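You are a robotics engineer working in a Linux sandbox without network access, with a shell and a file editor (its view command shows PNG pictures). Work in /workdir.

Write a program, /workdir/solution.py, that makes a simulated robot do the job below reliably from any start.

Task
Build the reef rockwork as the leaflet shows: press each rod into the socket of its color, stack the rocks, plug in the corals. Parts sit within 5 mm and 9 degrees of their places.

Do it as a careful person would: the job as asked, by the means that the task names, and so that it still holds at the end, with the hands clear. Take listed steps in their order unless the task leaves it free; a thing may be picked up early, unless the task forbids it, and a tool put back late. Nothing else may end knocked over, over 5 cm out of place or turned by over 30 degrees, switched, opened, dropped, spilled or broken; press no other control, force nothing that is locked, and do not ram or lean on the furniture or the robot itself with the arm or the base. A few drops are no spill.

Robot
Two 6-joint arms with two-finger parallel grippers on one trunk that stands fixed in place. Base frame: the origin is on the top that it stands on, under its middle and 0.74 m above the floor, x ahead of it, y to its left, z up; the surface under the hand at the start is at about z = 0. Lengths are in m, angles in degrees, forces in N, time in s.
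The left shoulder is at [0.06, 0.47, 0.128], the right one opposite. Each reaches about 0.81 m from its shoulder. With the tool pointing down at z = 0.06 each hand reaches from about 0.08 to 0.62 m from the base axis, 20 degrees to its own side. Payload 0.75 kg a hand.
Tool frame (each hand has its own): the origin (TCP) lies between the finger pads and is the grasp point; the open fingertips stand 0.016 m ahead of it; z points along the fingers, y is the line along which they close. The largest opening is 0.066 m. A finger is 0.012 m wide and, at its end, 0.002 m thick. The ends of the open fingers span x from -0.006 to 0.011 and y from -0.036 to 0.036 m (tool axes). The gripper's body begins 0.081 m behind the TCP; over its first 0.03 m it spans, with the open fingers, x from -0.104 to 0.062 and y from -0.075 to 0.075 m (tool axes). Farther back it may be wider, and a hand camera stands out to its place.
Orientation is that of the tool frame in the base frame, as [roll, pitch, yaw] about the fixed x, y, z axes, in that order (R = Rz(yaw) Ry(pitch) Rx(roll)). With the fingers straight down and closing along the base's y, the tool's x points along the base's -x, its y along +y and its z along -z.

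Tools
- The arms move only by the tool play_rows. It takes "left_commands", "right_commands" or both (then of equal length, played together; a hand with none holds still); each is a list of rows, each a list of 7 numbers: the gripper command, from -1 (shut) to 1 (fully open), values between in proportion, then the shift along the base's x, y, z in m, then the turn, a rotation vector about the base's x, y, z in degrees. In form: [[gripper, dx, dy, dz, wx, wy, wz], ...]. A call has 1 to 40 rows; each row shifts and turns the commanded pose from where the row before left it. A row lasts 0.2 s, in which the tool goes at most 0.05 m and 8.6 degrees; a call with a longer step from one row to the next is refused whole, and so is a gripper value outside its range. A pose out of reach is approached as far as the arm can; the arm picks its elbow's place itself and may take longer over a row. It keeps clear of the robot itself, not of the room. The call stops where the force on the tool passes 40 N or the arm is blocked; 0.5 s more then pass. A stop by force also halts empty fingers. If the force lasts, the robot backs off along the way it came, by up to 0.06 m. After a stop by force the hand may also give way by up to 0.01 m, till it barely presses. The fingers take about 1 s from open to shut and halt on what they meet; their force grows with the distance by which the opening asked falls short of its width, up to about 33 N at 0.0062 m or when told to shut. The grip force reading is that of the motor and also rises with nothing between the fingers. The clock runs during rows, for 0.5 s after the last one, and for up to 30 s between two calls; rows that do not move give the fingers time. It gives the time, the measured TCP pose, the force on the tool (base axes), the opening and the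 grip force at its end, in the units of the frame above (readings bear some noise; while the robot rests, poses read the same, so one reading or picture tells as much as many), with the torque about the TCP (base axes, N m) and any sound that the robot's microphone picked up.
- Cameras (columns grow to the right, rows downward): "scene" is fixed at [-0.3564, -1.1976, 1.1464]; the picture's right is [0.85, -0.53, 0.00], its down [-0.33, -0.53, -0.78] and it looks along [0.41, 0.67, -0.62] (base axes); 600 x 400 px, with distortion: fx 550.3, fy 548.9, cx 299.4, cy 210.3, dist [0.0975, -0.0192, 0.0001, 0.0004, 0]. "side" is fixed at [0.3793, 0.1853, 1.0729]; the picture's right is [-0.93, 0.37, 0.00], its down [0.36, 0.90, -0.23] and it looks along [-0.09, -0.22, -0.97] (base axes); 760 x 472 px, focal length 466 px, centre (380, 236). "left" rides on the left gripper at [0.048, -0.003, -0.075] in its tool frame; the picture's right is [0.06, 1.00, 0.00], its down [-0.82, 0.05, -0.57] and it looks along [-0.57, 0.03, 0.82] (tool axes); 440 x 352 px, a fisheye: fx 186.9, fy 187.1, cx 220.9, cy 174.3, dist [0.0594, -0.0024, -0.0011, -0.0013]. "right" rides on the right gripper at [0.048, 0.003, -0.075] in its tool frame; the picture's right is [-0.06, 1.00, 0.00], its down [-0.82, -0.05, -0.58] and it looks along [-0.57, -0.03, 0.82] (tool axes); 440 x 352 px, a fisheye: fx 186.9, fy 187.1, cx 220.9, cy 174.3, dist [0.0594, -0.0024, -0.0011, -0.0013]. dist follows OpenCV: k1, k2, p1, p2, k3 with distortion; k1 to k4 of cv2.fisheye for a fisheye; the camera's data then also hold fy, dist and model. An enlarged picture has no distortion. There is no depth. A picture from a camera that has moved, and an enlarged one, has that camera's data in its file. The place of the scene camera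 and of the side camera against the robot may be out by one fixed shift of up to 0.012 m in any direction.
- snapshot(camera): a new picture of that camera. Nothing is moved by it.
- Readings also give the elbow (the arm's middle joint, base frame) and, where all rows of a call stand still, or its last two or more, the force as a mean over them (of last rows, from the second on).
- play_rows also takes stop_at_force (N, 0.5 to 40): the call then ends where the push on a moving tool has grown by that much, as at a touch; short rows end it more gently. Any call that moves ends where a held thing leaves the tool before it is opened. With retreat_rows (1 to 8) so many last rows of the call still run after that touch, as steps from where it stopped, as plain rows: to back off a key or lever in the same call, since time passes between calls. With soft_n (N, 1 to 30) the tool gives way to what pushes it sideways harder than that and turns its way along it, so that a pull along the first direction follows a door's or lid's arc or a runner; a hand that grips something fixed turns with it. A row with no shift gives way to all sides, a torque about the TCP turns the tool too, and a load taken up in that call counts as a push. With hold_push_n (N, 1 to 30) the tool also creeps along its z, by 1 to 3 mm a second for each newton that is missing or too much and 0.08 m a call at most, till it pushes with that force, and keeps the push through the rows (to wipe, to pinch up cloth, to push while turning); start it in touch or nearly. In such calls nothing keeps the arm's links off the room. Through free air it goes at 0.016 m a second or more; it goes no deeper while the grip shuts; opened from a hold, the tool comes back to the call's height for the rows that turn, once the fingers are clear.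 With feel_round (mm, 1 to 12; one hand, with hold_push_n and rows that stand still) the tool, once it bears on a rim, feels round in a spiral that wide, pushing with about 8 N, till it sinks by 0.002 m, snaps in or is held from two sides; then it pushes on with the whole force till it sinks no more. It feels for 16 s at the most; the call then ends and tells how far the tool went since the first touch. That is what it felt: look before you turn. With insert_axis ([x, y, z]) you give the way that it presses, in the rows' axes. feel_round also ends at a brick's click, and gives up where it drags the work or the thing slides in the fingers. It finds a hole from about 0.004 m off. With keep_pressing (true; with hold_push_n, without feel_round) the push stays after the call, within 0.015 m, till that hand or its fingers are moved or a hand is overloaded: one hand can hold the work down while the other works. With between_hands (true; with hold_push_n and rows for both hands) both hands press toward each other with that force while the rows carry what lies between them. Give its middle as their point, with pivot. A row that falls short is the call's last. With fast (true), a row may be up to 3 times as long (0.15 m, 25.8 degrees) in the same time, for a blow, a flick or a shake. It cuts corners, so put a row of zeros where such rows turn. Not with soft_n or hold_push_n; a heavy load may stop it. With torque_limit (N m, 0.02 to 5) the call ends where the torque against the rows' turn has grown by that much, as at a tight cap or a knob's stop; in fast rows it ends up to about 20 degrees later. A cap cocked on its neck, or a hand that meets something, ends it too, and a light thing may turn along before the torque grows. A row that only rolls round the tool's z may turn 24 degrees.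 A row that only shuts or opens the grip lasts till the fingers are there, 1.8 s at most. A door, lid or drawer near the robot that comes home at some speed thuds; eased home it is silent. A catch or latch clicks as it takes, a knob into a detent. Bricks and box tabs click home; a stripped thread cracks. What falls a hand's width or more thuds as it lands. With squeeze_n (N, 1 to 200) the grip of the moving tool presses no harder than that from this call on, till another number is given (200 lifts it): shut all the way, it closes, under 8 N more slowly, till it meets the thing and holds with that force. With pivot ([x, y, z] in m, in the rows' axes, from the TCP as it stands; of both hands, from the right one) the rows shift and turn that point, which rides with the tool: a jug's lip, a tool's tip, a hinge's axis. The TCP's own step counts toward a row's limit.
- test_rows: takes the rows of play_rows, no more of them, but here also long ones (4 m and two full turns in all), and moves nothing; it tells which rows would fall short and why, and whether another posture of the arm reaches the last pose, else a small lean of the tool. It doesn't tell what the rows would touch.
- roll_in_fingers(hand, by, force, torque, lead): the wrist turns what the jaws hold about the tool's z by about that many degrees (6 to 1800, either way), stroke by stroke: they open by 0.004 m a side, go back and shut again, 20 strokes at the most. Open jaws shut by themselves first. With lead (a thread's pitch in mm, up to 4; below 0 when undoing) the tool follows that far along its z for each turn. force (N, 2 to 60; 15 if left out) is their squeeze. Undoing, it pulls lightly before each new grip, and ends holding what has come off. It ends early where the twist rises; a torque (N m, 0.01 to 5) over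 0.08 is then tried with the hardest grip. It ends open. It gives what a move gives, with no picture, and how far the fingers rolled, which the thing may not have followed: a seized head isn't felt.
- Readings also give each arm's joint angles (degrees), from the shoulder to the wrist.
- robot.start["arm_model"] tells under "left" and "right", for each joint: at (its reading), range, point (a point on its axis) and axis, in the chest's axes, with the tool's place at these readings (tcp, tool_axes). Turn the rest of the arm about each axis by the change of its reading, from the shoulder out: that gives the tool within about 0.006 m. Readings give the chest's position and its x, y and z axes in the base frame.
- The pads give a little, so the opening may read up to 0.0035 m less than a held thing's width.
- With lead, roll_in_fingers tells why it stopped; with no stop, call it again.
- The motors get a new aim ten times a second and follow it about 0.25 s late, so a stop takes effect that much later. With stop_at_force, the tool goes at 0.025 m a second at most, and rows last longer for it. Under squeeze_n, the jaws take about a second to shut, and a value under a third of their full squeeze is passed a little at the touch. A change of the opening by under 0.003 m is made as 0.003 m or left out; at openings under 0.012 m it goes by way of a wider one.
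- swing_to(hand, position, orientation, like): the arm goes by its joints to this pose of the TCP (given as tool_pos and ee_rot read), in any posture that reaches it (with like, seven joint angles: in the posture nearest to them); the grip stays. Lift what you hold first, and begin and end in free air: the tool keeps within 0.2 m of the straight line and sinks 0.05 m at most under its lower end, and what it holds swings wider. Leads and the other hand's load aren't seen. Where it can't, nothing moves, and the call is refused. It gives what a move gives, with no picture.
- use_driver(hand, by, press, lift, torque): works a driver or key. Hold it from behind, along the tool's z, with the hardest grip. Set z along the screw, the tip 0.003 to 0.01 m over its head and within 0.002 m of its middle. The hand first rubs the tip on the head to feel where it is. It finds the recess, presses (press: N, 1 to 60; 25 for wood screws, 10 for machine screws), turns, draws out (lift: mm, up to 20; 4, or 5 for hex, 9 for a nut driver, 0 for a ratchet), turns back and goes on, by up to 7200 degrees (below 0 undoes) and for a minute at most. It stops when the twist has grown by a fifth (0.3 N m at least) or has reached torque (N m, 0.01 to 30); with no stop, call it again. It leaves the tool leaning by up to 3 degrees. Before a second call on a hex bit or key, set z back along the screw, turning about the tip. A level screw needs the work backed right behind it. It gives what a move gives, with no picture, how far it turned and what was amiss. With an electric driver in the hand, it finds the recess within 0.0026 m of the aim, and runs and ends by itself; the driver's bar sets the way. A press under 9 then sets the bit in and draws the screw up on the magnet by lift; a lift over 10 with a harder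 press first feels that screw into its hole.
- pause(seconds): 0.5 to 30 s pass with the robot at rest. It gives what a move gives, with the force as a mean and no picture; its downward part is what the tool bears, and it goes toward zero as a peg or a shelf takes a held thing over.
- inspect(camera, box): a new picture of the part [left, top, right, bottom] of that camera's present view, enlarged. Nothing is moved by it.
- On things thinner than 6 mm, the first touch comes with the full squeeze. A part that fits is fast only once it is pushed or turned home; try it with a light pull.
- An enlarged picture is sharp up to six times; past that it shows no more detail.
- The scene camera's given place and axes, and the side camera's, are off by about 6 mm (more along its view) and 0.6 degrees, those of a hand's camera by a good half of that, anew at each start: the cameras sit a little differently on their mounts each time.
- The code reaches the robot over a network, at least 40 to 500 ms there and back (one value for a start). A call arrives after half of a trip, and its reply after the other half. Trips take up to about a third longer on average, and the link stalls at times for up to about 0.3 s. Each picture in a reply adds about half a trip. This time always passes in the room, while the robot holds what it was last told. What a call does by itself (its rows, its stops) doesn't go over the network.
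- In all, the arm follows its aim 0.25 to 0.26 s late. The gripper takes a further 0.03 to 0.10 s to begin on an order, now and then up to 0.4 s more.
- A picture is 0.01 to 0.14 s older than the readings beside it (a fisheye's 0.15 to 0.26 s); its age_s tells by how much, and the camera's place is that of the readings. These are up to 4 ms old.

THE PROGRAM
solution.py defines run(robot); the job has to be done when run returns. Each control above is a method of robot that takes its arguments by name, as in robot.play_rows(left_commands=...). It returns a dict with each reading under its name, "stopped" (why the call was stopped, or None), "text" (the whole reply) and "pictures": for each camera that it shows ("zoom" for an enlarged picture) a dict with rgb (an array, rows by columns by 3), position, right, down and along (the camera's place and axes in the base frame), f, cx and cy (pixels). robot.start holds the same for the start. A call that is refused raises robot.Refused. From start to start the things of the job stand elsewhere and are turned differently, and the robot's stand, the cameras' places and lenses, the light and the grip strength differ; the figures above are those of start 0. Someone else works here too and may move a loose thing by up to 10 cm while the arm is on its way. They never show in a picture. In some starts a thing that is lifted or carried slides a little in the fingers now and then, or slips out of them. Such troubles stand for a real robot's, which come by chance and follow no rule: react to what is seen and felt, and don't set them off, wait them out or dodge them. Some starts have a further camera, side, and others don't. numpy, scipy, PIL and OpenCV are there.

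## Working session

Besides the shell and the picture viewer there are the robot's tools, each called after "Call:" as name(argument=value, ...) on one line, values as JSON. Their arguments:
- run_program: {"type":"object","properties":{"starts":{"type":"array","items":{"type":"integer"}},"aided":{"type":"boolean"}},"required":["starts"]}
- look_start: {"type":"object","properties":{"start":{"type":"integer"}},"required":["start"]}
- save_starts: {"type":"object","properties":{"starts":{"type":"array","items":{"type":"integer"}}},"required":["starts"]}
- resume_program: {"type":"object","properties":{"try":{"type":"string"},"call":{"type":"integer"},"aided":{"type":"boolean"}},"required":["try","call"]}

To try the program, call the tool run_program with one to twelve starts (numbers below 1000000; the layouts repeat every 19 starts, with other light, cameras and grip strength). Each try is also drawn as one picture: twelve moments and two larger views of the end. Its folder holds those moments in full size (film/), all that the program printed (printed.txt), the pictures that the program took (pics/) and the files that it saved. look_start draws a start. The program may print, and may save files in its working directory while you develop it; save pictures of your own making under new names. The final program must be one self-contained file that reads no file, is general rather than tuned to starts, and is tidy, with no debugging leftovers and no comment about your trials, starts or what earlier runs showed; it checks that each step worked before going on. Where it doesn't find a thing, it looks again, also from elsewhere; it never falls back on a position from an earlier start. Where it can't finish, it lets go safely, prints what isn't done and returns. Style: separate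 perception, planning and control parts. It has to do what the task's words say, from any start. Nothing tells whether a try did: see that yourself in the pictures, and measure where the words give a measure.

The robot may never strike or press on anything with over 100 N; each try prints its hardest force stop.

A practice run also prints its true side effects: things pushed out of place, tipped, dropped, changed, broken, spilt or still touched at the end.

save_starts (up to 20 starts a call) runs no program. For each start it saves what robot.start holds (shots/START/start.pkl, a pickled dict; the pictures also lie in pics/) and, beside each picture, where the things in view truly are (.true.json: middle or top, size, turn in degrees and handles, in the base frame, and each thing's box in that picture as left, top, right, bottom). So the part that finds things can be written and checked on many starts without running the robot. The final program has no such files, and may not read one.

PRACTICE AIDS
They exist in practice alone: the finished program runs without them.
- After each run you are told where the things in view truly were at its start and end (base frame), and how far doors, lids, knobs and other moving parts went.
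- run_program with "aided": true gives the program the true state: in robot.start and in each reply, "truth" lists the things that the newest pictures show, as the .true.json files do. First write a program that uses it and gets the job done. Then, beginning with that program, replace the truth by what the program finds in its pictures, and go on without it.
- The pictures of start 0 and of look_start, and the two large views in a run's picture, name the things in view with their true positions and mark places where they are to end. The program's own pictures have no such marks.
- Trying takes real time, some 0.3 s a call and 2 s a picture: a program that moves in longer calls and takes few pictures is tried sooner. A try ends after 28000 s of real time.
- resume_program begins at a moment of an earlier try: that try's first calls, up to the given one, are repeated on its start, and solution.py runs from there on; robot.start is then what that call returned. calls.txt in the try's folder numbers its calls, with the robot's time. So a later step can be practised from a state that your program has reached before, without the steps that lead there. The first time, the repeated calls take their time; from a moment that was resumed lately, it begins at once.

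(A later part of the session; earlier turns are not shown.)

```bash
cd /workdir && cat dev/src/00_head.py dev/src/10_kit.py dev/src/20_geometry.py dev/src/22_block.py
```

```text
"""Builds the reef rockwork: rods into their sockets, rocks onto the rods, corals into the rocks."""

import itertools
import time
from dataclasses import dataclass
from functools import cached_property, lru_cache

import cv2
import numpy as np
from scipy.interpolate import CubicSpline
from scipy.ndimage import gaussian_filter1d, uniform_filter1d
from scipy.optimize import least_squares
from scipy.spatial.transform import Rotation
# =============================================================================
# The kit and the gripper (lengths in m)
# =============================================================================

FULL_GAP = 0.066
PLATE_SIZE = (0.31, 0.12, 0.018)
HOLDER_SIZE = (0.17, 0.06, 0.01)
COLLAR_X, COLLAR_TOP = (-0.055, 0.0, 0.055), 0.028
LEAFLET_SIZE = (0.42, 0.193, 0.265)
SOCKET_X = {"orange": -0.095, "yellow": 0.015, "green": 0.105}
SOCKETS = np.array([(x, 0.0, PLATE_SIZE[2]) for x in SOCKET_X.values()])
SOCKET_DEPTH = 0.012
RING_RADIUS = 0.0131
ROD_RADIUS = 0.005
HOLE_RADIUS = 0.0063
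ROCK_BEVEL = 0.0015  # a rock's edges show this much lower than its faces
DISC_RADIUS, DISC_BOTTOM, DISC_TOP = 0.0131, 0.015, 0.0235

# Colours as log(red / green), log(blue / green) and log brightness over that of the table.
TONES = {
    "table": (-0.196, -0.124, 0.0), "wood": (0.11, -0.21, 0.4), "plug": (0.04, -0.03, 0.3),
    "plate": (-0.02, 0.02, -0.2), "white": (0.0, -0.04, 0.6), "beige": (0.12, -0.29, 0.25),
    "purple": (0.27, 0.46, -0.1), "pink": (0.34, 0.13, 0.25), "grey": (-0.04, 0.05, -0.05),
    "orange": (0.68, -0.72, -0.05), "yellow": (0.12, -1.0, 0.0), "green": (-0.66, -0.75, -0.2),
    "teal": (-0.95, -0.03, -0.35)}

# Each rock's outline at six levels: 32 radii round it, in 1/200 of its half size (hexadecimal).
ROCK_LEVELS = (0.0, 0.14, 0.36, 0.62, 0.85, 1.0)
ROCK_OUTLINES = {
    "white rock":
        "97918d88827b77787d7f8083888f9695989995938e8f97979692959d9d9a9797"
        "a8a7a6a4a4a49c989997979ba1a7adb2b1ada6a6a7abb0acaba2abb4adaba5a5"
        "b9c5c5cfcbc5b2b3b2b1b9bbc6c6cbc8bebeb6b3b9bdbbb8b6b2b5c0c5c9bdb3"
        "cbcfcbc2bdb4b3c2c3bdc2c4cacdcbc9c1beb9bbc1cecfc0c4cdc7c3d1d2c9ca"
        "c9c4c0c4b8abacb5bfbdb2b4bcbcbebabcc0bfb6bdc4c5c1c3cac6b6b5b8c8c9"
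        "b9b7b6b4a99aa3a5a1a4a4a6a8a6a3a7adacaba9a9adadadaeb2b6aca2a7afb4",
    "beige rock":
        "919090908584827f817c797f898d909391909394979a9a98928d8e8c888a8c90"
        "aeb1bac1b2a29a9a9a9496a4a9b0b6b4b1aeaeb2b5b5b0afaea3a6b4b3aeacad"
        "b9c3c9cbc8b3a7b3afacb2b6bbc5c5c1bab6b5bbbfbfb9b8b8bbbdc5c7ccc6ba"
        "cccdcdc2bfb1b7c0c1c0bbc1c7cdc4c5c2c0c3cfced0cfc6cad1d0c9c9d2d0cf"
        "cecccdc1aea9acb2bcb9b1b6babcbec2c3c2c2bec4cac9c2c8cbcbbeb7b7c3ca"
        "b7b9b8aea29da19fa0a2a4a5a8a9a9a7b1afb0aeb2b1b1afaeb1b2aba5a4acaf",
    "purple rock":
        "9592949b9d9a97918d8d8d8a8b8b8b8a898e8b8485888b99a6a6a1a0a09f9c98"
        "b6b4b3b7bcbbbdb7b8c0b5aaa59fa9a8a8ababa19fa7a7bcc0bdbfc0c0c6c2b9"
        "c3b8b4bbc3cad9d3d0cac1b5b5b7b9c5c7bfc0c0c0c2b7bbc3bebac0cccfcac9"
        "b7b9c0bbbbbdbebfbfc3bbb7b5b9bec6cdcec2c3cecbc3bfc1c2c3c0b9b6b6b5"
        "b7bac2bebcb3b2b4bcb5aeaaaba9abb8b8b9b5b1b5c1c9c1c0c3c5bfb9b3a8b0"
        "989f9f9f9d9d9f9ba09fa2989a9c979d99949da0a1a7a9adadada8a8a8a29a94",
    "long arch rock":
        "b0b0b3b5af9d87726b7078818893a0abb3b2ab926e503f3c43546b7e8b98a4ad"
        "babac2c8cac1a683788a9eafb7b8bbbbbbb8bab1977a655e637b9aaeb7babdbf"
        "c8c8ccd8e8efca9d8ba7d6eeefdad2ccc8c7ccd8d7bda18d89a7d5ecf0d9d2cc"
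        "c2c9c6d3e7e9cca386a6d6eff2dbc7bebec8c6d2eaeacea587a6d2f2f2dbc7c4"
        "bfbac3cde2d9b18d788eb7f0f3dccec3c1bcc7d0ddd3b48e7a8eb8f1f4dccdc4"
        "bdbec4cdd5bc9069535f91cde7d5c9c1bdbec5cdd8c2916b586394d1e8d4c9c1",
    "pink rock":
        "84828484807e858b8889929b988f91949594959896918f918f9099a29a8c8485"
        "a39e9b999c9ea8b2aaadbbb9aca2a1aaaeafb7bab6b8acaeaeb0bdc2bbaca4a9"
        "b4b9afa6a7acbcc8cfcccdc8bab2b4b5bac9cecac8ccc8c6bcc6cfcec9c5c0bb"
        "c9c4b7aeb0b5c3caced1d1d0c3b1b2b0bdc8c6c1bec5c3c5b9bfc6c7c3c0c7cd"
        "c4bbb6b1b1b4b8bdbdc1bebdada8afb3b1b8bcb5b7b8b4b2afb2bdc1b9bbc8cc"
        "afadaba9aaaba59fa5aca1a89f9e9c9a9aa0a7a7a89fa1aaaaa9acadb0b1b0af",
    "grey rock":
        "8e878688898e97958f8a8783888c8a8b8b8c8881828886828792999c9d9c9993"
        "a7a6a9a8adbabdbebabbb4abafacadb1b3b2b6b1ada7a8a5abb4b7b3b4bab6ad"
        "b2b0aeb3bac5d0cdd1c9b8b0b0b1bac2ccc8c8beb9b5b6b6b8c3c6c0bdc5c0b6"
        "b6bbb0afbbc6ccc8c4b6aaabb4c5c3c0c4bfbec0c1c4c0bbbcbdbbbbb0aab1b2"
        "c2c6b8aeb5bfc2b3a79e9daeb2bfbbbcc7c0babec2c7c7c3c4c0b5bcc3bbb2bc"
        "b3b0a79da5a6a6a1999d939f9e9fa0acb0b4aeacb0b8b9b5b5b3afb0b2a79faf"}
# =============================================================================
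# Geometry: poses are 4x4 matrices, angles are radians
# =============================================================================

UP = np.array([0.0, 0.0, 1.0])
DOWN = np.diag([-1.0, 1.0, -1.0])
rad = np.radians


def turn(vector):
    return Rotation.from_rotvec(vector).as_matrix()


def turn_vector(matrix):
    return Rotation.from_matrix(matrix).as_rotvec()


def about(axis, angle):
    """Rotation(s) about the coordinate axis 0, 1 or 2."""
    return turn(np.multiply.outer(angle, np.eye(3)[axis]))


def pose(position=(0.0, 0.0, 0.0), rotation=np.eye(3)):
    shape = np.broadcast_shapes(np.shape(position)[:-1], np.shape(rotation)[:-2])
    result = np.zeros(shape + (4, 4))
    result[..., :3, :3] = rotation
    result[..., :3, 3] = position
    result[..., 3, 3] = 1.0
    return result


def flat_pose(x, y, yaw, z=0.0):
    return pose((x, y, z), about(2, yaw))


def inverse(frame):
    return np.linalg.inv(frame)


def apply(frame, points):
    """Points (n, 3) of a frame, or of a stack of frames, in the parent frame."""
    points = np.asarray(points, float)
    if points.ndim == 1:
        return frame[..., :3, :3] @ points + frame[..., :3, 3]
    return points @ np.swapaxes(frame[..., :3, :3], -1, -2) + frame[..., None, :3, 3]


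def shifted(frame, shift):
    result = frame.copy()
    result[..., :3, 3] += shift
    return result


def nudged(frame, step, pivot=None):
    """The frame shifted by step[:3] and turned by step[3:] about a point of the parent frame."""
    pivot = frame[:3, 3] if pivot is None else pivot
    rotation = turn(step[3:6])
    return pose(pivot + step[:3] + rotation @ (frame[:3, 3] - pivot), rotation @ frame[:3, :3])


def difference(start, end):
    """The step that nudged() needs to take one frame to the other."""
    return np.r_[end[:3, 3] - start[:3, 3], turn_vector(end[:3, :3] @ start[:3, :3].T)]


def nearest(frames, frame):
    """The one of several frames that is turned most like the given one."""
    return frames[np.argmax(np.einsum("nij,ij->n", frames[:, :3, :3], frame[:3, :3]))]


def norm(vectors):
    return np.linalg.norm(vectors, axis=-1)


def unit(vectors):
    return vectors / (norm(vectors)[..., None] + 1e-12)


def wrap(angle):
    return (angle + np.pi) % (2 * np.pi) - np.pi


def heading_of(vector):
    return np.arctan2(vector[..., 1], vector[..., 0])


def tilt_of(frame):
    return np.arccos(np.clip(frame[..., 2, 2], -1.0, 1.0))


def circle(radius, z=0.0, count=48):
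    angles = np.arange(count) * 2 * np.pi / count
    return np.c_[radius * np.cos(angles), radius * np.sin(angles), np.full(count, z)]


def hand_rotation(heading, pitch=0.0, roll=0.0):
    """Fingers down, the camera looking along the heading; pitch tips the fingers that way too."""
    return about(2, heading) @ about(1, -np.asarray(pitch)) @ about(0, roll) @ DOWN


class Kinematics:
    """Closed-form model of one arm.

    Its joint vector holds the waist's heading, the angles of the upper arm from the vertical
    and of the forearm from the upper arm, the forearm's roll, and the wrist's pitch and roll.
    """

    def __init__(self, model, chest):
        points = np.array(model["point"]) + chest
        self.shoulder = points[1]
        self.upper = norm(points[3] - points[1])
        self.fore = norm(points[5] - points[3])
        self.hand = norm(np.array(model["tcp"]) + chest - points[5])
        arm = points[3] - points[1]
        crank = np.arctan2(norm(arm[:2]), arm[2])
        crank *= np.sign(arm[:2] @ (points[5] - points[1])[:2])
        crank -= rad(model["at"][1])
        limits = rad(np.delete(np.array(model["range"], float), 2, axis=0))
        limits += np.array([0.0, crank, -crank, 0.0, 0.0, 0.0])[:, None]
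        self.stops = limits.T
        self.low, self.high = limits[:, 0] + rad(4), limits[:, 1] - rad(4)
        # Keep away from the stretched elbow and from the wrist's singular posture.
        self.low[2], self.low[4] = rad(16), rad(14)
        self.low[3], self.high[3] = rad(-115), rad(115)

    def links(self, q):
        """Elbow, wrist and tool pose."""
        q = np.asarray(q)
        waist = about(2, q[..., 0])
        forearm = waist @ about(1, q[..., 1] + q[..., 2])
        elbow = self.shoulder + self.upper * (waist @ about(1, q[..., 1]))[..., 2]
        wrist = elbow + self.fore * forearm[..., 2]
        tool = forearm @ about(2, q[..., 3]) @ about(1, q[..., 4]) @ about(2, q[..., 5])
        return elbow, wrist, pose(wrist + self.hand * tool[..., 2], tool)

    def forward(self, q):
        return self.links(q)[2]

    def solve(self, tool):
        """Joints for tool pose(s); a pose out of reach gives a stretched elbow."""
        reach = tool[..., :3, 3] - self.hand * tool[..., :3, 2] - self.shoulder
        waist = heading_of(reach)
        cosine = (norm(reach) ** 2 - self.upper ** 2 - self.fore ** 2) / (2 * self.upper * self.fore)
        elbow = np.arccos(np.clip(cosine, -1.0, 1.0))
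        upper = np.arctan2(norm(reach[..., :2]), reach[..., 2]) - np.arctan2(
            self.fore * np.sin(elbow), self.upper + self.fore * np.cos(elbow))
        rest = np.swapaxes(about(2, waist) @ about(1, upper + elbow), -1, -2) @ tool[..., :3, :3]
        return np.stack([waist, upper, elbow,
                         np.arctan2(rest[..., 1, 2], rest[..., 0, 2]),
                         np.arccos(np.clip(rest[..., 2, 2], -1.0, 1.0)),
                         np.arctan2(rest[..., 2, 1], -rest[..., 2, 0])], axis=-1)

    def slack(self, q):
        """How far the nearest joint is from its limit."""
        return np.minimum(q - self.low, self.high - q).min(axis=-1)

    def jacobian(self, q):
        here = self.forward(q)
        return np.array([difference(here, moved) for moved in self.forward(q + 1e-5 * np.eye(6))]).T / 1e-5
@dataclass
class Block:
    """A box of the given half sizes, grown by a radius."""
    frame: np.ndarray
    half: tuple
    radius: float = 0.0

    def local(self, points):
        return (points - self.frame[:3, 3]) @ self.frame[:3, :3]

    def distance(self, points):
        excess = np.abs(self.local(points)) - self.half
        return norm(np.maximum(excess, 0.0)) + np.minimum(excess.max(axis=-1), 0.0) - self.radius

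    def hides(self, points, eye):
        """Whether the lines of sight to the points pass through the block, taken with sharp corners."""
        start, half = self.local(points), np.add(self.half, self.radius)
        crossings = (np.array([-half, half])[:, None] - start) / (self.local(eye) - start + 1e-12)
        enter, leave = crossings.min(axis=0).max(axis=1), crossings.max(axis=0).min(axis=1)
        return (enter < leave) & (leave > 0) & (enter < 1)

    def corners(self):
        half = np.add(self.half, self.radius)
        return apply(self.frame, box_corners(-half, half))


def capsule(start, end, radius):
    start, end = np.asarray(start, float), np.asarray(end, float)
    rotation = Rotation.align_vectors([end - start], [UP])[0].as_matrix()
    return Block(pose((start + end) / 2, rotation), (0.0, 0.0, norm(end - start) / 2), radius)


def box_corners(low, high):
    return np.array(list(itertools.product(*zip(low, high))))


def lathe(*profile, count=32):
    """Points on a body of revolution, from pairs of radius and height."""
    return np.vstack([circle(radius, z, count) for radius, z in profile])
```

```bash
cd /workdir && cat dev/src/28_parts.py
```

```text
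# =============================================================================
# The things of the job. A thing's frame lies in the middle of its underside.
# =============================================================================

class Thing:
    """Something that stands on the table; its frame is None until it has been found."""
    placed = False

    def __init__(self, name, colour, size):
        self.name, self.colour, self.size = name, colour, np.array(size)
        self.frame = None
        self.cloud = box_corners(self.size * (-0.5, -0.5, 0.0), self.size * (0.5, 0.5, 1.0))
        self.shape = [Block(pose(UP * self.height / 2), self.size / 2)]

    @property
    def height(self):
        return self.size[2]

    @property
    def middle(self):
        return apply(self.frame, UP * self.height / 2)

    def patches(self):
        """The convex pieces by whose colours it is recognised."""
        return [(self.cloud, self.colour)]

    def contours(self, frame, eye):
        return [Contour(*hull_contour(apply(frame, self.cloud), eye, 0.004), coloured(self.colour), 0.0005)]

    def blocks(self, frame=None):
        frame = self.frame if frame is None else frame
        return [Block(frame @ block.frame, block.half, block.radius) for block in self.shape]

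    def lookalikes(self, frame):
        """Frames in which it would look much the same."""
        return []

    def postures(self):
        """The frames in which it can lie at the origin of a level top."""
        return self.turned(np.eye(3), np.pi)

    def rare_postures(self):
        """Further ones, which are only tried where those do not fit."""
        return []

    def turned(self, rotation, span=2 * np.pi):
        cloud = self.cloud @ rotation.T
        middle = np.r_[(rotation @ UP)[:2] * self.height / 2, cloud[:, 2].min()]
        step = min(rad(15), 0.012 / norm((cloud - middle)[:, :2]).max())
        return [flat_pose(0.0, 0.0, yaw) @ pose(-middle, rotation) for yaw in np.arange(0.0, span, step)]


class Plate(Thing):
    """The base plate; it is recognised together with the parts that have been put on it."""

    def __init__(self, parts):
        super().__init__("plate", "plate", PLATE_SIZE)
        self.parts = parts

    def built(self, frame):
        return [(part, frame @ inverse(self.frame) @ part.frame) for part in self.parts if part.placed]

    def patches(self):
        rings = [(socket + lathe((RING_RADIUS, -0.001), (RING_RADIUS, 0.001)), colour) for socket, colour in zip(SOCKETS, SOCKET_X)]
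        rocks = [(apply(frame, part.cloud), part.colour) for part, frame in self.built(pose()) if isinstance(part, Rock)]
        return super().patches() + rings + rocks

    def contours(self, frame, eye):
        built = self.built(frame)
        own = super().contours(frame, eye) + [ring_contour(frame, socket, colour, eye) for socket, colour in zip(SOCKETS, SOCKET_X)]
        contours = []
        for thing, found in [(self, own)] + [(part, part.contours(place, eye)) for part, place in built]:
            hiding = [block for part, place in built if part is not thing for block in part.blocks(place)]
            hiding += self.blocks(shifted(frame, -0.001 * UP)) if thing is not self else []
            contours += [contour.past(hiding, eye) for contour in found]
        return contours

    def postures(self):
        if self.frame is None:
            return self.turned(np.eye(3))
        return [flat_pose(0.0, 0.0, heading_of(self.frame[:3, 0]) + rad(turned)) for turned in range(-40, 41, 4)]


class Holder(Thing):
    """A wooden slab with three collars."""

    def __init__(self):
        super().__init__("holder", "wood", HOLDER_SIZE)
        self.shape += [Block(pose((x, 0.0, COLLAR_TOP / 2)), (0.003, 0.003, COLLAR_TOP / 2 - 0.009), 0.009) for x in COLLAR_X]


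class Leaflet(Thing):
    """A card folded like a tent, with its ridge along x."""

    def __init__(self):
        super().__init__("leaflet", "white", LEAFLET_SIZE)
        self.footprint = self.cloud * (1.0, 1.0, 0.02)
        self.cloud[self.cloud[:, 2] > 0, 1] *= 0.02
        width, depth, height = self.size
        self.shape = [Block(pose((0.0, side * depth / 4, height / 2), about(0, side * np.arctan2(depth / 2, height))),
                            (width / 2, 0.002, np.hypot(depth / 2, height) / 2), 0.005) for side in (-1, 1)]

    def patches(self):
        return [(self.footprint, self.colour)]


class Part(Thing):
    """A part of the rockwork; `seat` is its place in the plate's frame."""
    supports = ()  # the things that it goes into or onto
    depth = 0.0    # how far it slides into or onto them
    lead_in = 0.005  # over this much of that way it may still sit on a rim
    forces = (13.0, 30.0)  # the most with which it is pressed there, and farther in
    stride = 0.0   # how far it may be lowered at once when it is past the rim
    opening, grip = FULL_GAP, (0.0, FULL_GAP)  # the fingers' gap to come near it, and when they hold it

    def __init__(self, name, colour, size, sockets, level):
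        super().__init__(name, colour, size)
        self.sockets = sockets
        self.seat = pose((np.mean([SOCKET_X[socket] for socket in sockets]), 0.0, level))

    def equivalents(self, frame):
        """Frames in which the part looks and serves the same."""
        return frame[None]

    def steady_postures(self):
        """The postures in which it is best put down."""
        return pose()[None]

    def topples(self, frame):
        """Whether it leans, and can be made to fall onto its underside from there."""
        return False

    def settled(self, frame):
        """Where it comes to rest when it is let go on the table."""
        if not self.topples(frame):
            return frame
        points, axis = apply(frame, self.cloud), unit(np.cross(frame[:3, 2], UP))
        level = nudged(frame, np.r_[0.0, 0.0, 0.0, axis * tilt_of(frame)], points[np.argmin(points[:, 2])])
        return shifted(level, -level[2, 3] * UP)


class RoundPart(Part):
    """A part whose turn about its own axis does not matter."""

    def equivalents(self, frame):
        if tilt_of(frame) < rad(15):
            return frame @ pose(rotation=about(2, rad(np.arange(0, 360, 15))))
        level = unit(np.cross(UP, frame[:3, 2]))
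        frame = pose(frame[:3, 3], np.c_[np.cross(level, frame[:3, 2]), level, frame[:3, 2]])
        return frame @ pose(rotation=about(2, np.array([0.0, np.pi])))


class Rod(RoundPart):
    opening, grip = 0.036, (0.004, 0.014)

    def __init__(self, colour, length):
        super().__init__(colour + " rod", colour, (2 * ROD_RADIUS, 2 * ROD_RADIUS, length), [colour],
                         PLATE_SIZE[2] - SOCKET_DEPTH)
        self.cloud = lathe((ROD_RADIUS - 0.0015, 0.0), (ROD_RADIUS, 0.002),
                           (ROD_RADIUS, length - 0.002), (ROD_RADIUS - 0.0015, length))
        self.spheres = np.array([(0.0, 0.0, z, ROD_RADIUS) for z in np.linspace(ROD_RADIUS, length, 10)])
        self.shape = [Block(pose(UP * length / 2), (0.0, 0.0, length / 2 - 0.003), ROD_RADIUS)]

    def contours(self, frame, eye):
        points, normals = hull_contour(apply(frame, self.cloud), eye, 0.0005)
        # Its nearer end shows best where it is along its axis, so that is sampled more densely.
        across, distances = unit(np.cross(eye - frame[:3, 3], frame[:3, 2])), norm(points - eye)
        kept = (np.arange(len(points)) % 3 == 0) | (np.abs(normals @ across) < 0.6) & (distances < distances.mean())
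        return [Contour(points[kept], normals[kept], coloured(self.colour), 0.00025)]

    def postures(self):
        return [pose(), *self.steady_postures()]

    def steady_postures(self):
        return np.array(self.turned(about(1, np.pi / 2), np.pi))

    def equivalents(self, frame):
        frames = super().equivalents(frame)
        if tilt_of(frame) < rad(15):
            return frames
        return np.vstack([frames, frames @ pose(UP * self.height, about(0, np.pi))])


class Coral(RoundPart):
    """A stem, a disc and a crown, whose outline is given as pairs of radius and height."""
    opening, grip, lead_in, forces = 0.046, (0.017, 0.03), 0.0017, (20.0, 28.0)

    def __init__(self, name, colour, crown, socket, rock_top):
        super().__init__(name, colour, (2 * DISC_RADIUS, 2 * DISC_RADIUS, crown[-1][1]), [socket], rock_top - DISC_BOTTOM)
        self.stem = lathe((ROD_RADIUS - 0.0015, 0.0), (ROD_RADIUS, 0.003), (ROD_RADIUS, DISC_BOTTOM))
        self.disc = lathe((DISC_RADIUS - 0.001, DISC_BOTTOM), (DISC_RADIUS, DISC_BOTTOM + 0.001),
                          (DISC_RADIUS, DISC_TOP - 0.001), (DISC_RADIUS - 0.001, DISC_TOP))
        self.crown = lathe(*crown, count=16)
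        self.cloud = np.vstack([self.stem, self.disc, self.crown])
        self.spheres = np.array([(0.0, 0.0, 0.005, 0.005), (0.0, 0.0, 0.022, 0.013), (0.0, 0.0, self.height - 0.012, 0.013)])
        middle = (DISC_BOTTOM + self.height) / 2
        self.shape = [Block(pose(UP * DISC_BOTTOM / 2), (0.0, 0.0, DISC_BOTTOM / 2 - 0.004), ROD_RADIUS),
                      Block(pose(UP * middle), (0.005, 0.005, middle - DISC_BOTTOM - 0.008), 0.008)]

    def patches(self):
        return [(self.crown, self.colour), (self.disc, "plug")]

    def contours(self, frame, eye):
        pieces = [apply(frame, piece) for piece in (self.stem, self.disc, self.crown)]
        looks = ((coloured("plug"), 0.00025, 0.001), (coloured("plug", self.colour), 0.00025, 0.001),
                 (coloured(self.colour), 0.0015, 0.002))
        contours = []
        for piece, (inside, spread, spacing) in zip(pieces, looks):
            points, normals = hull_contour(piece, eye, spacing)
            free = ~np.any([covered(points + 0.0007 * normals, other, eye) for other in pieces if other is not piece], axis=0)
            contours.append(Contour(points[free], normals[free], inside, spread))
        return contours

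    def postures(self):
        return [*self.steady_postures(), *self.turned(about(1, rad(55)))]

    def steady_postures(self):
        return np.array([pose(), *self.turned(about(1, rad(98)))])


class Rock(Part):
    opening, grip, forces, stride = FULL_GAP, (0.018, 0.063), (5.0, 5.0), 0.015

    def __init__(self, name, colour, size, sockets, level):
        super().__init__(name, colour, size, sockets, level)
        self.holes = np.array([(SOCKET_X[socket] - self.seat[0, 3], 0.0, self.height) for socket in sockets])
        table = np.frombuffer(bytes.fromhex(ROCK_OUTLINES[name]), np.uint8).reshape(len(ROCK_LEVELS), -1) / 200
        rings = CubicSpline(np.linspace(0, 1, table.shape[1] + 1), np.c_[table, table[:, 0]], axis=1,
                            bc_type="periodic")(np.arange(256) / 256)
        levels = np.linspace(0.0, 1.0, 21)
        radii = np.array([np.interp(levels, ROCK_LEVELS, column) for column in rings.T]).T
        surface = (radii[..., None] * circle(0.5, count=256) + levels[:, None, None] * UP) * self.size
        self.surface, self.cloud = surface.reshape(-1, 3), surface[::4, ::8].reshape(-1, 3)
        radius = min(self.size[1:]) / 2
        self.spheres = np.array([(x, y, self.height / 2, radius)
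                                 for x in np.linspace(-1, 1, 7) * (self.size[0] / 2 - radius)
                                 for y in np.array([-1, 1]) * (self.size[1] / 2 - radius)])
        self.shape = [Block(pose(UP * self.height / 2), self.size / 2 - 0.014, 0.014)]

    def contours(self, frame, eye):
        frame = frame @ pose(-ROCK_BEVEL * UP)
        surface = apply(frame, self.surface)
        contours = [Contour(*loop_contour(surface[outermost(surface, eye, 110)], eye), coloured(self.colour), 0.0004)]
        facing = unit(eye - frame[:3, 3]) @ frame[:3, 2]
        for hole in self.holes if abs(facing) > 0.6 else ():
            contours.append(Contour(*rim_contour(frame, hole * (1, 1, facing > 0), HOLE_RADIUS, eye), dark, 0.0004, 0.004))
        return contours

    def equivalents(self, frame):
        return frame @ pose(rotation=about(2, np.pi * np.arange(len(self.holes))))  # the arch is alike at both ends

    def lookalikes(self, frame):
        middle = UP * self.height / 2
        return [frame @ pose(middle, about(axis, np.pi)) @ pose(-middle) for axis in range(3)]

    def postures(self):
        return self.turned(np.eye(3)) + self.turned(about(0, np.pi))

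    def rare_postures(self):
        frames = [frame for angle in range(0, 360, 30) for frame in self.turned(about(0, np.pi / 2) @ about(2, rad(angle)))]
        return [frame for frame in frames if frame[2, 3] < 0.042]

    def steady_postures(self):
        return np.array(self.turned(np.eye(3)))

    def topples(self, frame):
        return rad(15) < tilt_of(frame) < rad(115)


def leaflet_parts():
    """The parts in the leaflet's order, each with the height at which it comes to sit."""
    top = dict.fromkeys(SOCKET_X, PLATE_SIZE[2])
    parts = [Rod("orange", 0.1), Rod("yellow", 0.068), Rod("green", 0.082)]
    for name, colour, size, sockets in (
            ("white rock", "white", (0.089, 0.058, 0.042), ["orange"]),
            ("beige rock", "beige", (0.076, 0.056, 0.042), ["yellow"]),
            ("purple rock", "purple", (0.075, 0.053, 0.05), ["green"]),
            ("long arch rock", "white", (0.168, 0.05, 0.03), ["orange", "yellow"]),
            ("pink rock", "pink", (0.067, 0.048, 0.032), ["orange"]),
            ("grey rock", "grey", (0.06, 0.049, 0.036), ["green"])):
        parts.append(Rock(name, colour, size, sockets, top[sockets[0]]))
        top.update({socket: top[socket] + size[2] for socket in sockets})
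    for name, colour, crown, socket in (
            ("teal staghorn coral", "teal", ((0.005, DISC_TOP), (0.011, 0.042), (0.004, 0.055)), "orange"),
            ("orange polyp coral", "orange", ((0.0085, DISC_TOP), (0.013, 0.0345), (0.01, 0.038)), "yellow"),
            ("green brain coral", "green",
             ((0.0128, DISC_TOP), (0.013, 0.028), (0.0112, 0.035), (0.007, 0.0408), (0.002, 0.043)), "green")):
        parts.append(Coral(name, colour, crown, socket, top[socket]))
    return parts


class Scene:
    """What is known about where everything is."""

    def __init__(self):
        self.parts = leaflet_parts()
        self.plate, self.holders, self.leaflet = Plate(self.parts), [Holder(), Holder()], Leaflet()
        rods, rocks = {}, {}
        for part in self.parts:
            if isinstance(part, Rod):
                part.supports, part.depth, rods[part.colour] = [self.plate], SOCKET_DEPTH, part
            elif isinstance(part, Rock):
                part.supports = [rods[socket] for socket in part.sockets]
                part.depth = max(rod.seat[2, 3] + rod.height for rod in part.supports) - part.seat[2, 3]
                rocks.update(dict.fromkeys(part.sockets, part))
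            else:
                part.supports, part.depth = [rocks[part.sockets[0]]], DISC_BOTTOM

    @property
    def things(self):
        """Everything, the larger things before the smaller ones of like colours."""
        return [self.plate, self.leaflet, *self.holders, *sorted(self.parts, key=lambda part: -part.size.max())]

    def known(self, without=()):
        return [thing for thing in self.things if thing.frame is not None and thing not in without]

    def blocks(self, without=()):
        return [block for thing in self.known(without) for block in thing.blocks()]

    def hiding(self, thing):
        """The blocks that may hide a thing."""
        return self.blocks([thing, *(part for part in self.parts if part.placed and thing is self.plate)])

    def ground(self, points):
        """The height of what a part would stand on at these points."""
        heights = np.zeros(points.shape[:-1])
        for thing in [self.plate, *self.holders]:
            if thing.frame is not None:
                inside = np.all(np.abs(apply(inverse(thing.frame), points)[..., :2]) < thing.size[:2] / 2, axis=-1)
                heights[inside] = thing.height
        return heights

    def resting(self, thing):
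        """A thing's frame, set level on its ground if it stands about upright."""
        x, y, z = thing.frame[:3, 3]
        ground = self.ground(thing.frame[None, :3, 3])[0] if isinstance(thing, Part) else 0.0
        if isinstance(thing, Part) and (thing.placed or tilt_of(thing.frame) > rad(8) or abs(z - ground) > 0.008):
            return thing.frame
        return flat_pose(x, y, heading_of(thing.frame[:3, 0]), ground)

    def entries(self, part):
        """The mouths of the holes, or the tops of the rods, at which a part goes in or on."""
        if isinstance(part, Rock):
            return np.array([apply(rod.frame, UP * rod.height) for rod in part.supports])
        support, nominal = part.supports[0], part.seat[:3, 3] + UP * part.depth
        if support is self.plate:
            return apply(support.frame, [nominal])
        return apply(nearest(support.equivalents(support.frame), self.plate.frame), [nominal - support.seat[:3, 3]])

    def goal(self, part):
        """Where a part is to end, going by where its supports are."""
        return flat_pose(*self.entries(part).mean(axis=0)[:2], heading_of(self.plate.frame[:3, 0]), part.seat[2, 3])

    def ready(self, thing):
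        """Whether it is a part whose supports are in place."""
        return isinstance(thing, Part) and all(support is self.plate or support.placed for support in thing.supports)

    def top(self):
        """The height of what has been built."""
        return max([self.plate.height] + [part.frame[2, 3] + part.height for part in self.parts if part.placed])

    def offset(self, part):
        """How far a part is from its goal: sideways, upward, and by what angle."""
        goal = self.goal(part)
        frame = nearest(part.equivalents(part.frame), goal)
        step = difference(goal, frame)
        return norm(step[:2]), step[2], tilt_of(frame) if isinstance(part, RoundPart) else norm(step[3:])

    def engaged(self, part):
        """Whether a part has entered its hole or been threaded on its rods."""
        sideways, upward, _ = self.offset(part)
        return sideways < 0.006 and -0.006 < upward < part.depth - 0.003 and tilt_of(part.frame) < rad(15)

    def seated(self, part):
        sideways, upward, angle = self.offset(part)
        return sideways < 0.0045 and -0.004 < upward < (0.003 if isinstance(part, Rock) else 0.002) and angle < rad(5)

    def move(self, thing, frame):
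        """Takes a new pose of a thing; the plate carries what has been built."""
        for part in self.parts:
            if thing is self.plate and part.placed:
                part.frame = frame @ inverse(thing.frame) @ part.frame
        thing.frame = frame
```

```bash
cd /workdir && cat dev/src/60_grasps.py
```

```text
# =============================================================================
# Planning: grasps, and who carries a part where
# =============================================================================

PAD = np.array([0.002, 0.0, 0.008])  # the point between the fingers that bears on a part
BACK_OUT = 0.05  # how far the hand draws back from a rock that is to topple
CLEAR_ABOVE = 0.014  # how far a part or the fingers are kept over what they are about to meet


def pad_grasp(point, heading, pitch, roll=0.0):
    rotation = hand_rotation(heading, rad(pitch), rad(roll))
    return pose(np.asarray(point) - rotation @ PAD, rotation)


def overhang(pitch):
    """How far the fingers' ends reach below the pad's point."""
    return 0.008 * np.cos(rad(pitch)) + (0.0075 if pitch > 0 else -0.005) * np.sin(rad(pitch))


def span_between_fingers(points, margin=0.0):
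    """The range along the closing line of those points in the tool frame that the fingers would meet."""
    x, y, back = points[..., 0], points[..., 1], 0.016 - points[..., 2]
    met = y[(back > -margin) & (x > -0.001 - 0.35 * back - margin) & (x < 0.009 + 0.2 * back + margin)]
    return np.array([met.min(), met.max()])


def taper(rock, grasp):
    """How steeply a rock widens next to the fingers; where it does, they squeeze it out."""
    points = apply(inverse(grasp), rock.surface)
    return (np.ptp(span_between_fingers(points, 0.005)) - np.ptp(span_between_fingers(points))) / 0.01


def tight_grasps(rock):
    """Grasps near one end of a rock, which keep the hand away from one of its sides, and their costs."""
    found, descent = [], np.vstack([rock.cloud - height * UP for height in np.arange(0.0, 0.04, 0.005)])
    for end, side, way, share, twist, pitch, roll in itertools.product(
            (-1, 1), (-1, 1), (-1, 1), (0.08, 0.18, 0.28), (0, 15), (15, 30, 45, 58), (0, 7, 14, 21)):
        grasp = pad_grasp((end * share * rock.size[0], 0.0, 0.55 * rock.height),
                          np.pi * (end == way) - end * side * rad(twist), way * pitch, -end * way * side * roll)
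        span = span_between_fingers(apply(inverse(grasp), descent), 0.002)
        spare, slope = (FULL_GAP - np.ptp(span)) / 2 - 0.003, taper(rock, grasp)
        if spare > -0.0005 and slope < 0.35:
            shift = span.mean() - side * np.sign(grasp[1, 1]) * np.clip(spare, 0.0, 0.008)
            found.append((grasp @ pose((0.0, shift, 0.0)), 1 + 5 * share + 10 * slope + pitch / 60 + twist / 20 + roll / 14))
    return found


@lru_cache
def grasps_of(part, awkward):
    """Tool poses in the part's frame, and their costs; `awkward` adds those for a rock in a tight place."""
    pitches = (-55, -47, -40, -33, -20, 0, 10, 20, 30, 38, 45, 52, 60, 68)
    if isinstance(part, Rod):
        # The shallow grasps take a lying rod without the fingers meeting the table.
        found = [(pad_grasp((0, 0, part.height - 0.022), 0.0, pitch), abs(pitch - 18) / 40) for pitch in pitches]
        found += [(pad_grasp((way * (0.004 - overhang(pitch - 90 * way)), 0, part.height - 0.026), 0.0, pitch),
                   2 + abs(pitch - 18) / 40) for way in (-1, 1) for pitch in pitches if way * pitch > 30]
    elif isinstance(part, Coral):
        found = [(pad_grasp((0, 0, DISC_BOTTOM + 0.0017 + overhang(pitch)), 0.0, pitch), abs(pitch - 24) / 40)
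                 for pitch in pitches]
        # These take a lying coral from above, to lay it down where there is more room.
        found += [(pad_grasp((0, 0, DISC_TOP - 0.0025), 0.0, pitch), 4.0) for pitch in (-115, -100, -85, 85, 100, 115)]
    else:
        found = [(pad_grasp((0, 0, part.height / 2), heading, pitch, roll), abs(pitch - 5) / 40 + abs(roll) / 8)
                 for heading in (0.0, np.pi) for pitch in (-25, -12, 0, 10, 20, 30, 40) for roll in (-8, 0, 8)]
        found += tight_grasps(part) if awkward else []
    return np.array([grasp for grasp, _ in found]), np.array([cost for _, cost in found])


def righting_grasps(rock):
    """Grasps, in its frame, from above a rock that lies on its side or upside down."""
    across = rock.frame[:3, 1 + np.argmin(np.abs(rock.frame[2, 1:3]))]
    rise = 0.007 if abs(across @ rock.frame[:3, 2]) > 0.9 else 0.0  # its flat faces can be held higher up
    tools = [pad_grasp(rock.middle + rise * UP, heading_of(across) + side * np.pi / 2, pitch)
             for side in (-1, 1) for pitch in (-42, -36, -30, -20, -10, 0, 10, 20, 30, 40, 46, 52, 58)]
    return inverse(rock.frame) @ np.array(tools)


def most_upright(rock, grasp):
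    """The rotation nearest to upright in which a rock held with this grasp can be set on the table."""
    pitches, rolls = np.meshgrid(rad(np.arange(-60, 95, 4)), rad(np.arange(-60, 61, 4)))
    hands = hand_rotation(0.0, pitches.ravel(), rolls.ravel())
    frames = pose(rotation=hands) @ inverse(grasp)
    spheres = np.vstack([finger_spheres(FULL_GAP), PALM_SPHERES + (0, 0, 0, 0.008)])
    room = (apply(frames @ grasp, spheres[:, :3])[..., 2] - spheres[:, 3]).min(axis=1) - apply(frames, rock.cloud)[..., 2].min(axis=1)
    return frames[np.argmin(np.where(room > 0.002, tilt_of(frames), np.inf)), :3, :3]


def rolled(rock, frame, grasp):
    """The tool pose that rolls a leaning rock on along the table, like a wheel, until it is sure to topple."""
    tool, axis = frame @ grasp, unit(np.cross(frame[:3, 2], UP))
    pad, angle = apply(tool, PAD), tilt_of(frame) - 0.6 * np.arctan2(rock.size[0], rock.height)
    if angle < 0 or abs(axis @ tool[:3, 1]) < 0.8:
        return tool
    sinks = apply(nudged(frame, np.r_[0.0, 0.0, 0.0, angle * axis], pad), rock.cloud)[:, 2].min() + 0.004
    return nudged(tool, np.r_[1.2 * angle * pad[2] * np.cross(axis, UP) - sinks * UP, -0.5 * angle * axis], pad)


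def approach_height(part, frame, grasp):
    """How far over a grasp the hand has to be for its fingers to clear the part."""
    return max(apply(frame, part.cloud)[:, 2].max() - apply(frame @ grasp, PAD)[2] + 0.01 + CLEAR_ABOVE, 0.04)


@dataclass
class Carry:
    """One arm takes a part from one frame to another, which is its seat or a stop on the table."""
    side: str
    grasp: np.ndarray
    source: np.ndarray
    target: np.ndarray
    final: bool


class Planner:
    """Plans with the scene as it is known, and with the idle arm at rest."""

    def __init__(self, scene, models, accepts):
        """accepts(side, joints, opening) tells whether the robot would go to a posture."""
        self.scene, self.models, self.accepts = scene, {model.side: model for model in models}, accepts
        self.shunned = {side: [] for side in self.models}  # postures that have failed, and how much that counts
        self.refused = {side: [] for side in self.models}  # the arm's clearances from itself that were too small

    def space(self, side, part, touched=()):
        idle = next(model for model in self.models.values() if model.side != side)
        blocks = trunk_blocks(self.models.values()) + arm_blocks(idle, polar_posture(idle, *REST))
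        return Space(self.models[side], blocks + self.scene.blocks([part, *touched]), part.opening, None,
                     [block for thing in touched for block in thing.blocks()])

    def rate_grasps(self, space, frames, grasps, rise):
        """For each grasp, the best of the part's frames and its merit.

        The hand must be able to go straight up from there by `rise`; where it cannot, the merit is -inf.
        """
        tools = (frames[None] @ grasps[:, None]).reshape(-1, 4, 4)
        postures = np.array([space.model.solve(shifted(tools, height * UP)) for height in np.linspace(0.0, rise, 4)])
        slack = np.minimum(space.model.slack(postures).min(axis=0), rad(20))
        clear = np.where((slack > 0) & (np.ptp(postures, axis=0).max(axis=-1) < rad(60)), 0.015, -1.0)
        own = np.full(len(tools), 0.004)
        for q in postures:
            live = clear > 0.001
            if live.any():
                clear[live] = np.minimum(clear[live], space.clearance(q[live]))
                own[live] = np.minimum(own[live], space.own_clearance(q[live]))
        merit = 2 * np.sqrt(np.abs(clear) / 0.015) + slack / rad(20) + own / 0.008 - np.abs(postures[0]) @ (0, 0, 0, 0.3, 0, 0.1)
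        merit -= 2.0 * (own[:, None] < np.add(self.refused[space.model.side], 0.002)).sum(axis=1)
        for q, weight in self.shunned[space.model.side]:
            merit[np.abs(postures[0] - q).max(axis=1) < rad(4)] -= weight
        merit = np.where((clear > 0.001) & (own > -0.022), merit, -np.inf).reshape(len(grasps), -1)
        return frames[merit.argmax(axis=1)], merit.max(axis=1)

    def at_source(self, side, part, grasps):
        rise = max(approach_height(part, part.frame, grasps[0]), 0.05)
        touched = [part, *part.supports] if part.placed and isinstance(part, Coral) else [part]
        return self.rate_grasps(self.space(side, part, touched), part.equivalents(part.frame), grasps, rise)

    def at_seat(self, side, part, grasps):
        space = self.space(side, part, part.supports if isinstance(part, Coral) else ())
        return self.rate_grasps(space, part.equivalents(self.scene.goal(part)), grasps, max(part.depth + CLEAR_ABOVE, 0.045))

    def stops(self, part, postures, near):
        """Frames in which the part can be put on a free piece of table, the nearest first."""
        spots = np.stack(np.meshgrid(np.arange(0.08, 0.52, 0.025), np.arange(-0.45, 0.46, 0.025), [0.01]), -1).reshape(-1, 3)
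        blocks = self.scene.blocks([part]) + trunk_blocks(self.models.values())
        room = np.min([block.distance(spots) for block in blocks], axis=0)
        postures = np.array(postures)[::len(postures) // 16 + 1]
        points = apply(np.array([(frame, part.settled(frame)) for frame in postures]), part.spheres[:, :3])
        for spot in spots[np.argsort(norm(spots - near) - 2 * np.minimum(room, 0.07))] * (1, 1, 0):
            gaps = np.array([block.distance(points + spot) - part.spheres[:, 3] for block in blocks])
            free = gaps.min(axis=(0, 2, 3)) > 0.018
            if free.any():
                yield shifted(postures[free], spot)

    def at_stop(self, side, part, frames, grasps):
        """For each of a stop's frames, and for each grasp: the equivalent frame to use and its merit."""
        space = self.space(side, part)
        return zip(*(self.rate_grasps(space, part.equivalents(frame), grasps, 0.055) for frame in frames))

    def shun(self, carry, weight=0.7):
        for frame in (carry.source, carry.target):
            self.shunned[carry.side].append((self.models[carry.side].solve(frame @ carry.grasp), weight))

    def carry(self, part, rather=None):
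        """The next carry that brings a part to its seat or to where it can be taken anew, or None."""
        for attempt in range(20):
            carry = self.best_carry(part, rather, *grasps_of(part, attempt > 0))
            if carry is None and isinstance(part, Rock) and tilt_of(part.frame) > rad(20):
                carry = self.righting(part)
            if carry is not None:
                space = self.space(carry.side, part)
                q = space.model.solve(carry.source @ carry.grasp)
                own = space.own_clearance(q)[0]
                if own > 0.008 or self.accepts(carry.side, q, part.opening):
                    return carry
                self.shunned[carry.side].append((q, np.inf))
                self.refused[carry.side].append(own)
            elif attempt > 0:
                break
        self.shunned = {side: [] for side in self.models}
        return None

    def best_carry(self, part, rather, grasps, costs):
        takes = {side: self.at_source(side, part, grasps) for side in self.models}
        puts = {side: self.at_seat(side, part, grasps) for side in self.models}
        merits = {side: takes[side][1] + puts[side][1] - costs for side in self.models}
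        side = max(merits, key=lambda each: merits[each].max() + (each == rather))
        best = np.argmax(merits[side])
        if np.isfinite(merits[side][best]):
            return Carry(side, grasps[best], takes[side][0][best], puts[side][0][best], True)
        giver = max(takes, key=lambda each: (takes[each][1] - costs).max())
        taker = max(puts, key=lambda each: (puts[each][1] - costs).max())
        first, second = (np.argsort(costs - rating[1])[:min(np.isfinite(rating[1]).sum(), 30)]
                         for rating in (takes[giver], puts[taker]))
        if not len(first) or not len(second):
            return None
        middle = (self.models[giver].shoulder + self.models[taker].shoulder) / 2 * (1, 1, 0) + (0.2, 0.0, 0.0)
        options = []
        for frames in itertools.islice(self.stops(part, part.steady_postures(), middle), 150):
            targets, giving = self.at_stop(giver, part, frames, grasps[first])
            giving = np.array(giving) + (takes[giver][1] - costs)[first]
            usable = np.flatnonzero(np.isfinite(giving.max(axis=1)))
            if len(usable):
                taking = np.array(list(self.at_stop(taker, part, frames[usable], grasps[second]))[1])
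                taking = (taking + (puts[taker][1] - costs)[second]).max(axis=1)
                for index, merit in zip(usable[np.isfinite(taking)], taking[np.isfinite(taking)]):
                    best = np.argmax(giving[index])
                    options.append((merit + giving[index, best], Carry(
                        giver, grasps[first[best]], takes[giver][0][first[best]], targets[index][best], False)))
            if len(options) > 12:
                break
        return max(options, key=lambda option: option[0])[1] if options else None

    def righting(self, rock):
        """A carry that leans a fallen rock so far that it topples onto its underside, or None."""
        grasps = righting_grasps(rock)
        takes = [(merit, side, grasp, source) for side in self.models
                 for grasp, source, merit in zip(grasps, *self.at_source(side, rock, grasps)) if np.isfinite(merit)]
        leaning = [(take, most_upright(rock, take[2])) for take in takes]
        leaning = sorted((option for option in leaning if rock.topples(option[1])),
                         key=lambda option: tilt_of(option[1]) / rad(10) - option[0][0])
        # Where it cannot be leaned, it is first taken as it lies to where there is more room.
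        lying = [(take, take[3][:3, :3]) for take in sorted(takes, key=lambda take: -take[0])]
        for (_, side, grasp, source), rotation in leaning[:10] + lying[:3]:
            postures = rock.turned(rotation)
            last = inverse(postures[0]) @ (rolled(rock, postures[0], grasp) if rock.topples(rotation) else postures[0] @ grasp)
            near = self.models[side].shoulder * (1, 0.5, 0) + (0.25, 0.0, 0.0)
            target = self.nearest_stop(side, rock, np.array([grasp, last, last @ pose(-BACK_OUT * UP)]), near, postures)
            if target is not None:
                return Carry(side, grasp, source, target, False)
        return None

    def press(self, rod):
        """How to set the ends of the shut fingers on top of a rod, or None."""
        pitches = np.array([0, 10, 20, 30, 40])
        rotations = hand_rotation(0.0, rad(pitches))
        ends = np.array([(0.007 if pitch else 0.0025, 0.0, 0.016) for pitch in pitches])
        grasps = pose(UP * rod.height - np.einsum("nij,nj->ni", rotations, ends), rotations)
        ratings = {side: self.at_source(side, rod, grasps) for side in self.models}
        side = max(ratings, key=lambda each: (ratings[each][1] - pitches / 15).max())
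        frames, merits = ratings[side]
        best = np.argmax(merits - pitches / 15)
        return Carry(side, grasps[best], frames[best], frames[best], True) if np.isfinite(merits[best]) else None

    def nearest_stop(self, side, part, grasps, near, postures):
        """A frame on the table for a part in one of the postures, with room for the hand in all these grasps."""
        options = []
        for frames in itertools.islice(self.stops(part, postures, near), 80):
            options += [(merits.min(), targets[0]) for targets, merits in zip(*self.at_stop(side, part, frames, grasps))
                        if np.isfinite(merits.min())]
            if len(options) > 12:
                break
        return max(options, key=lambda option: option[0])[1] if options else None
```

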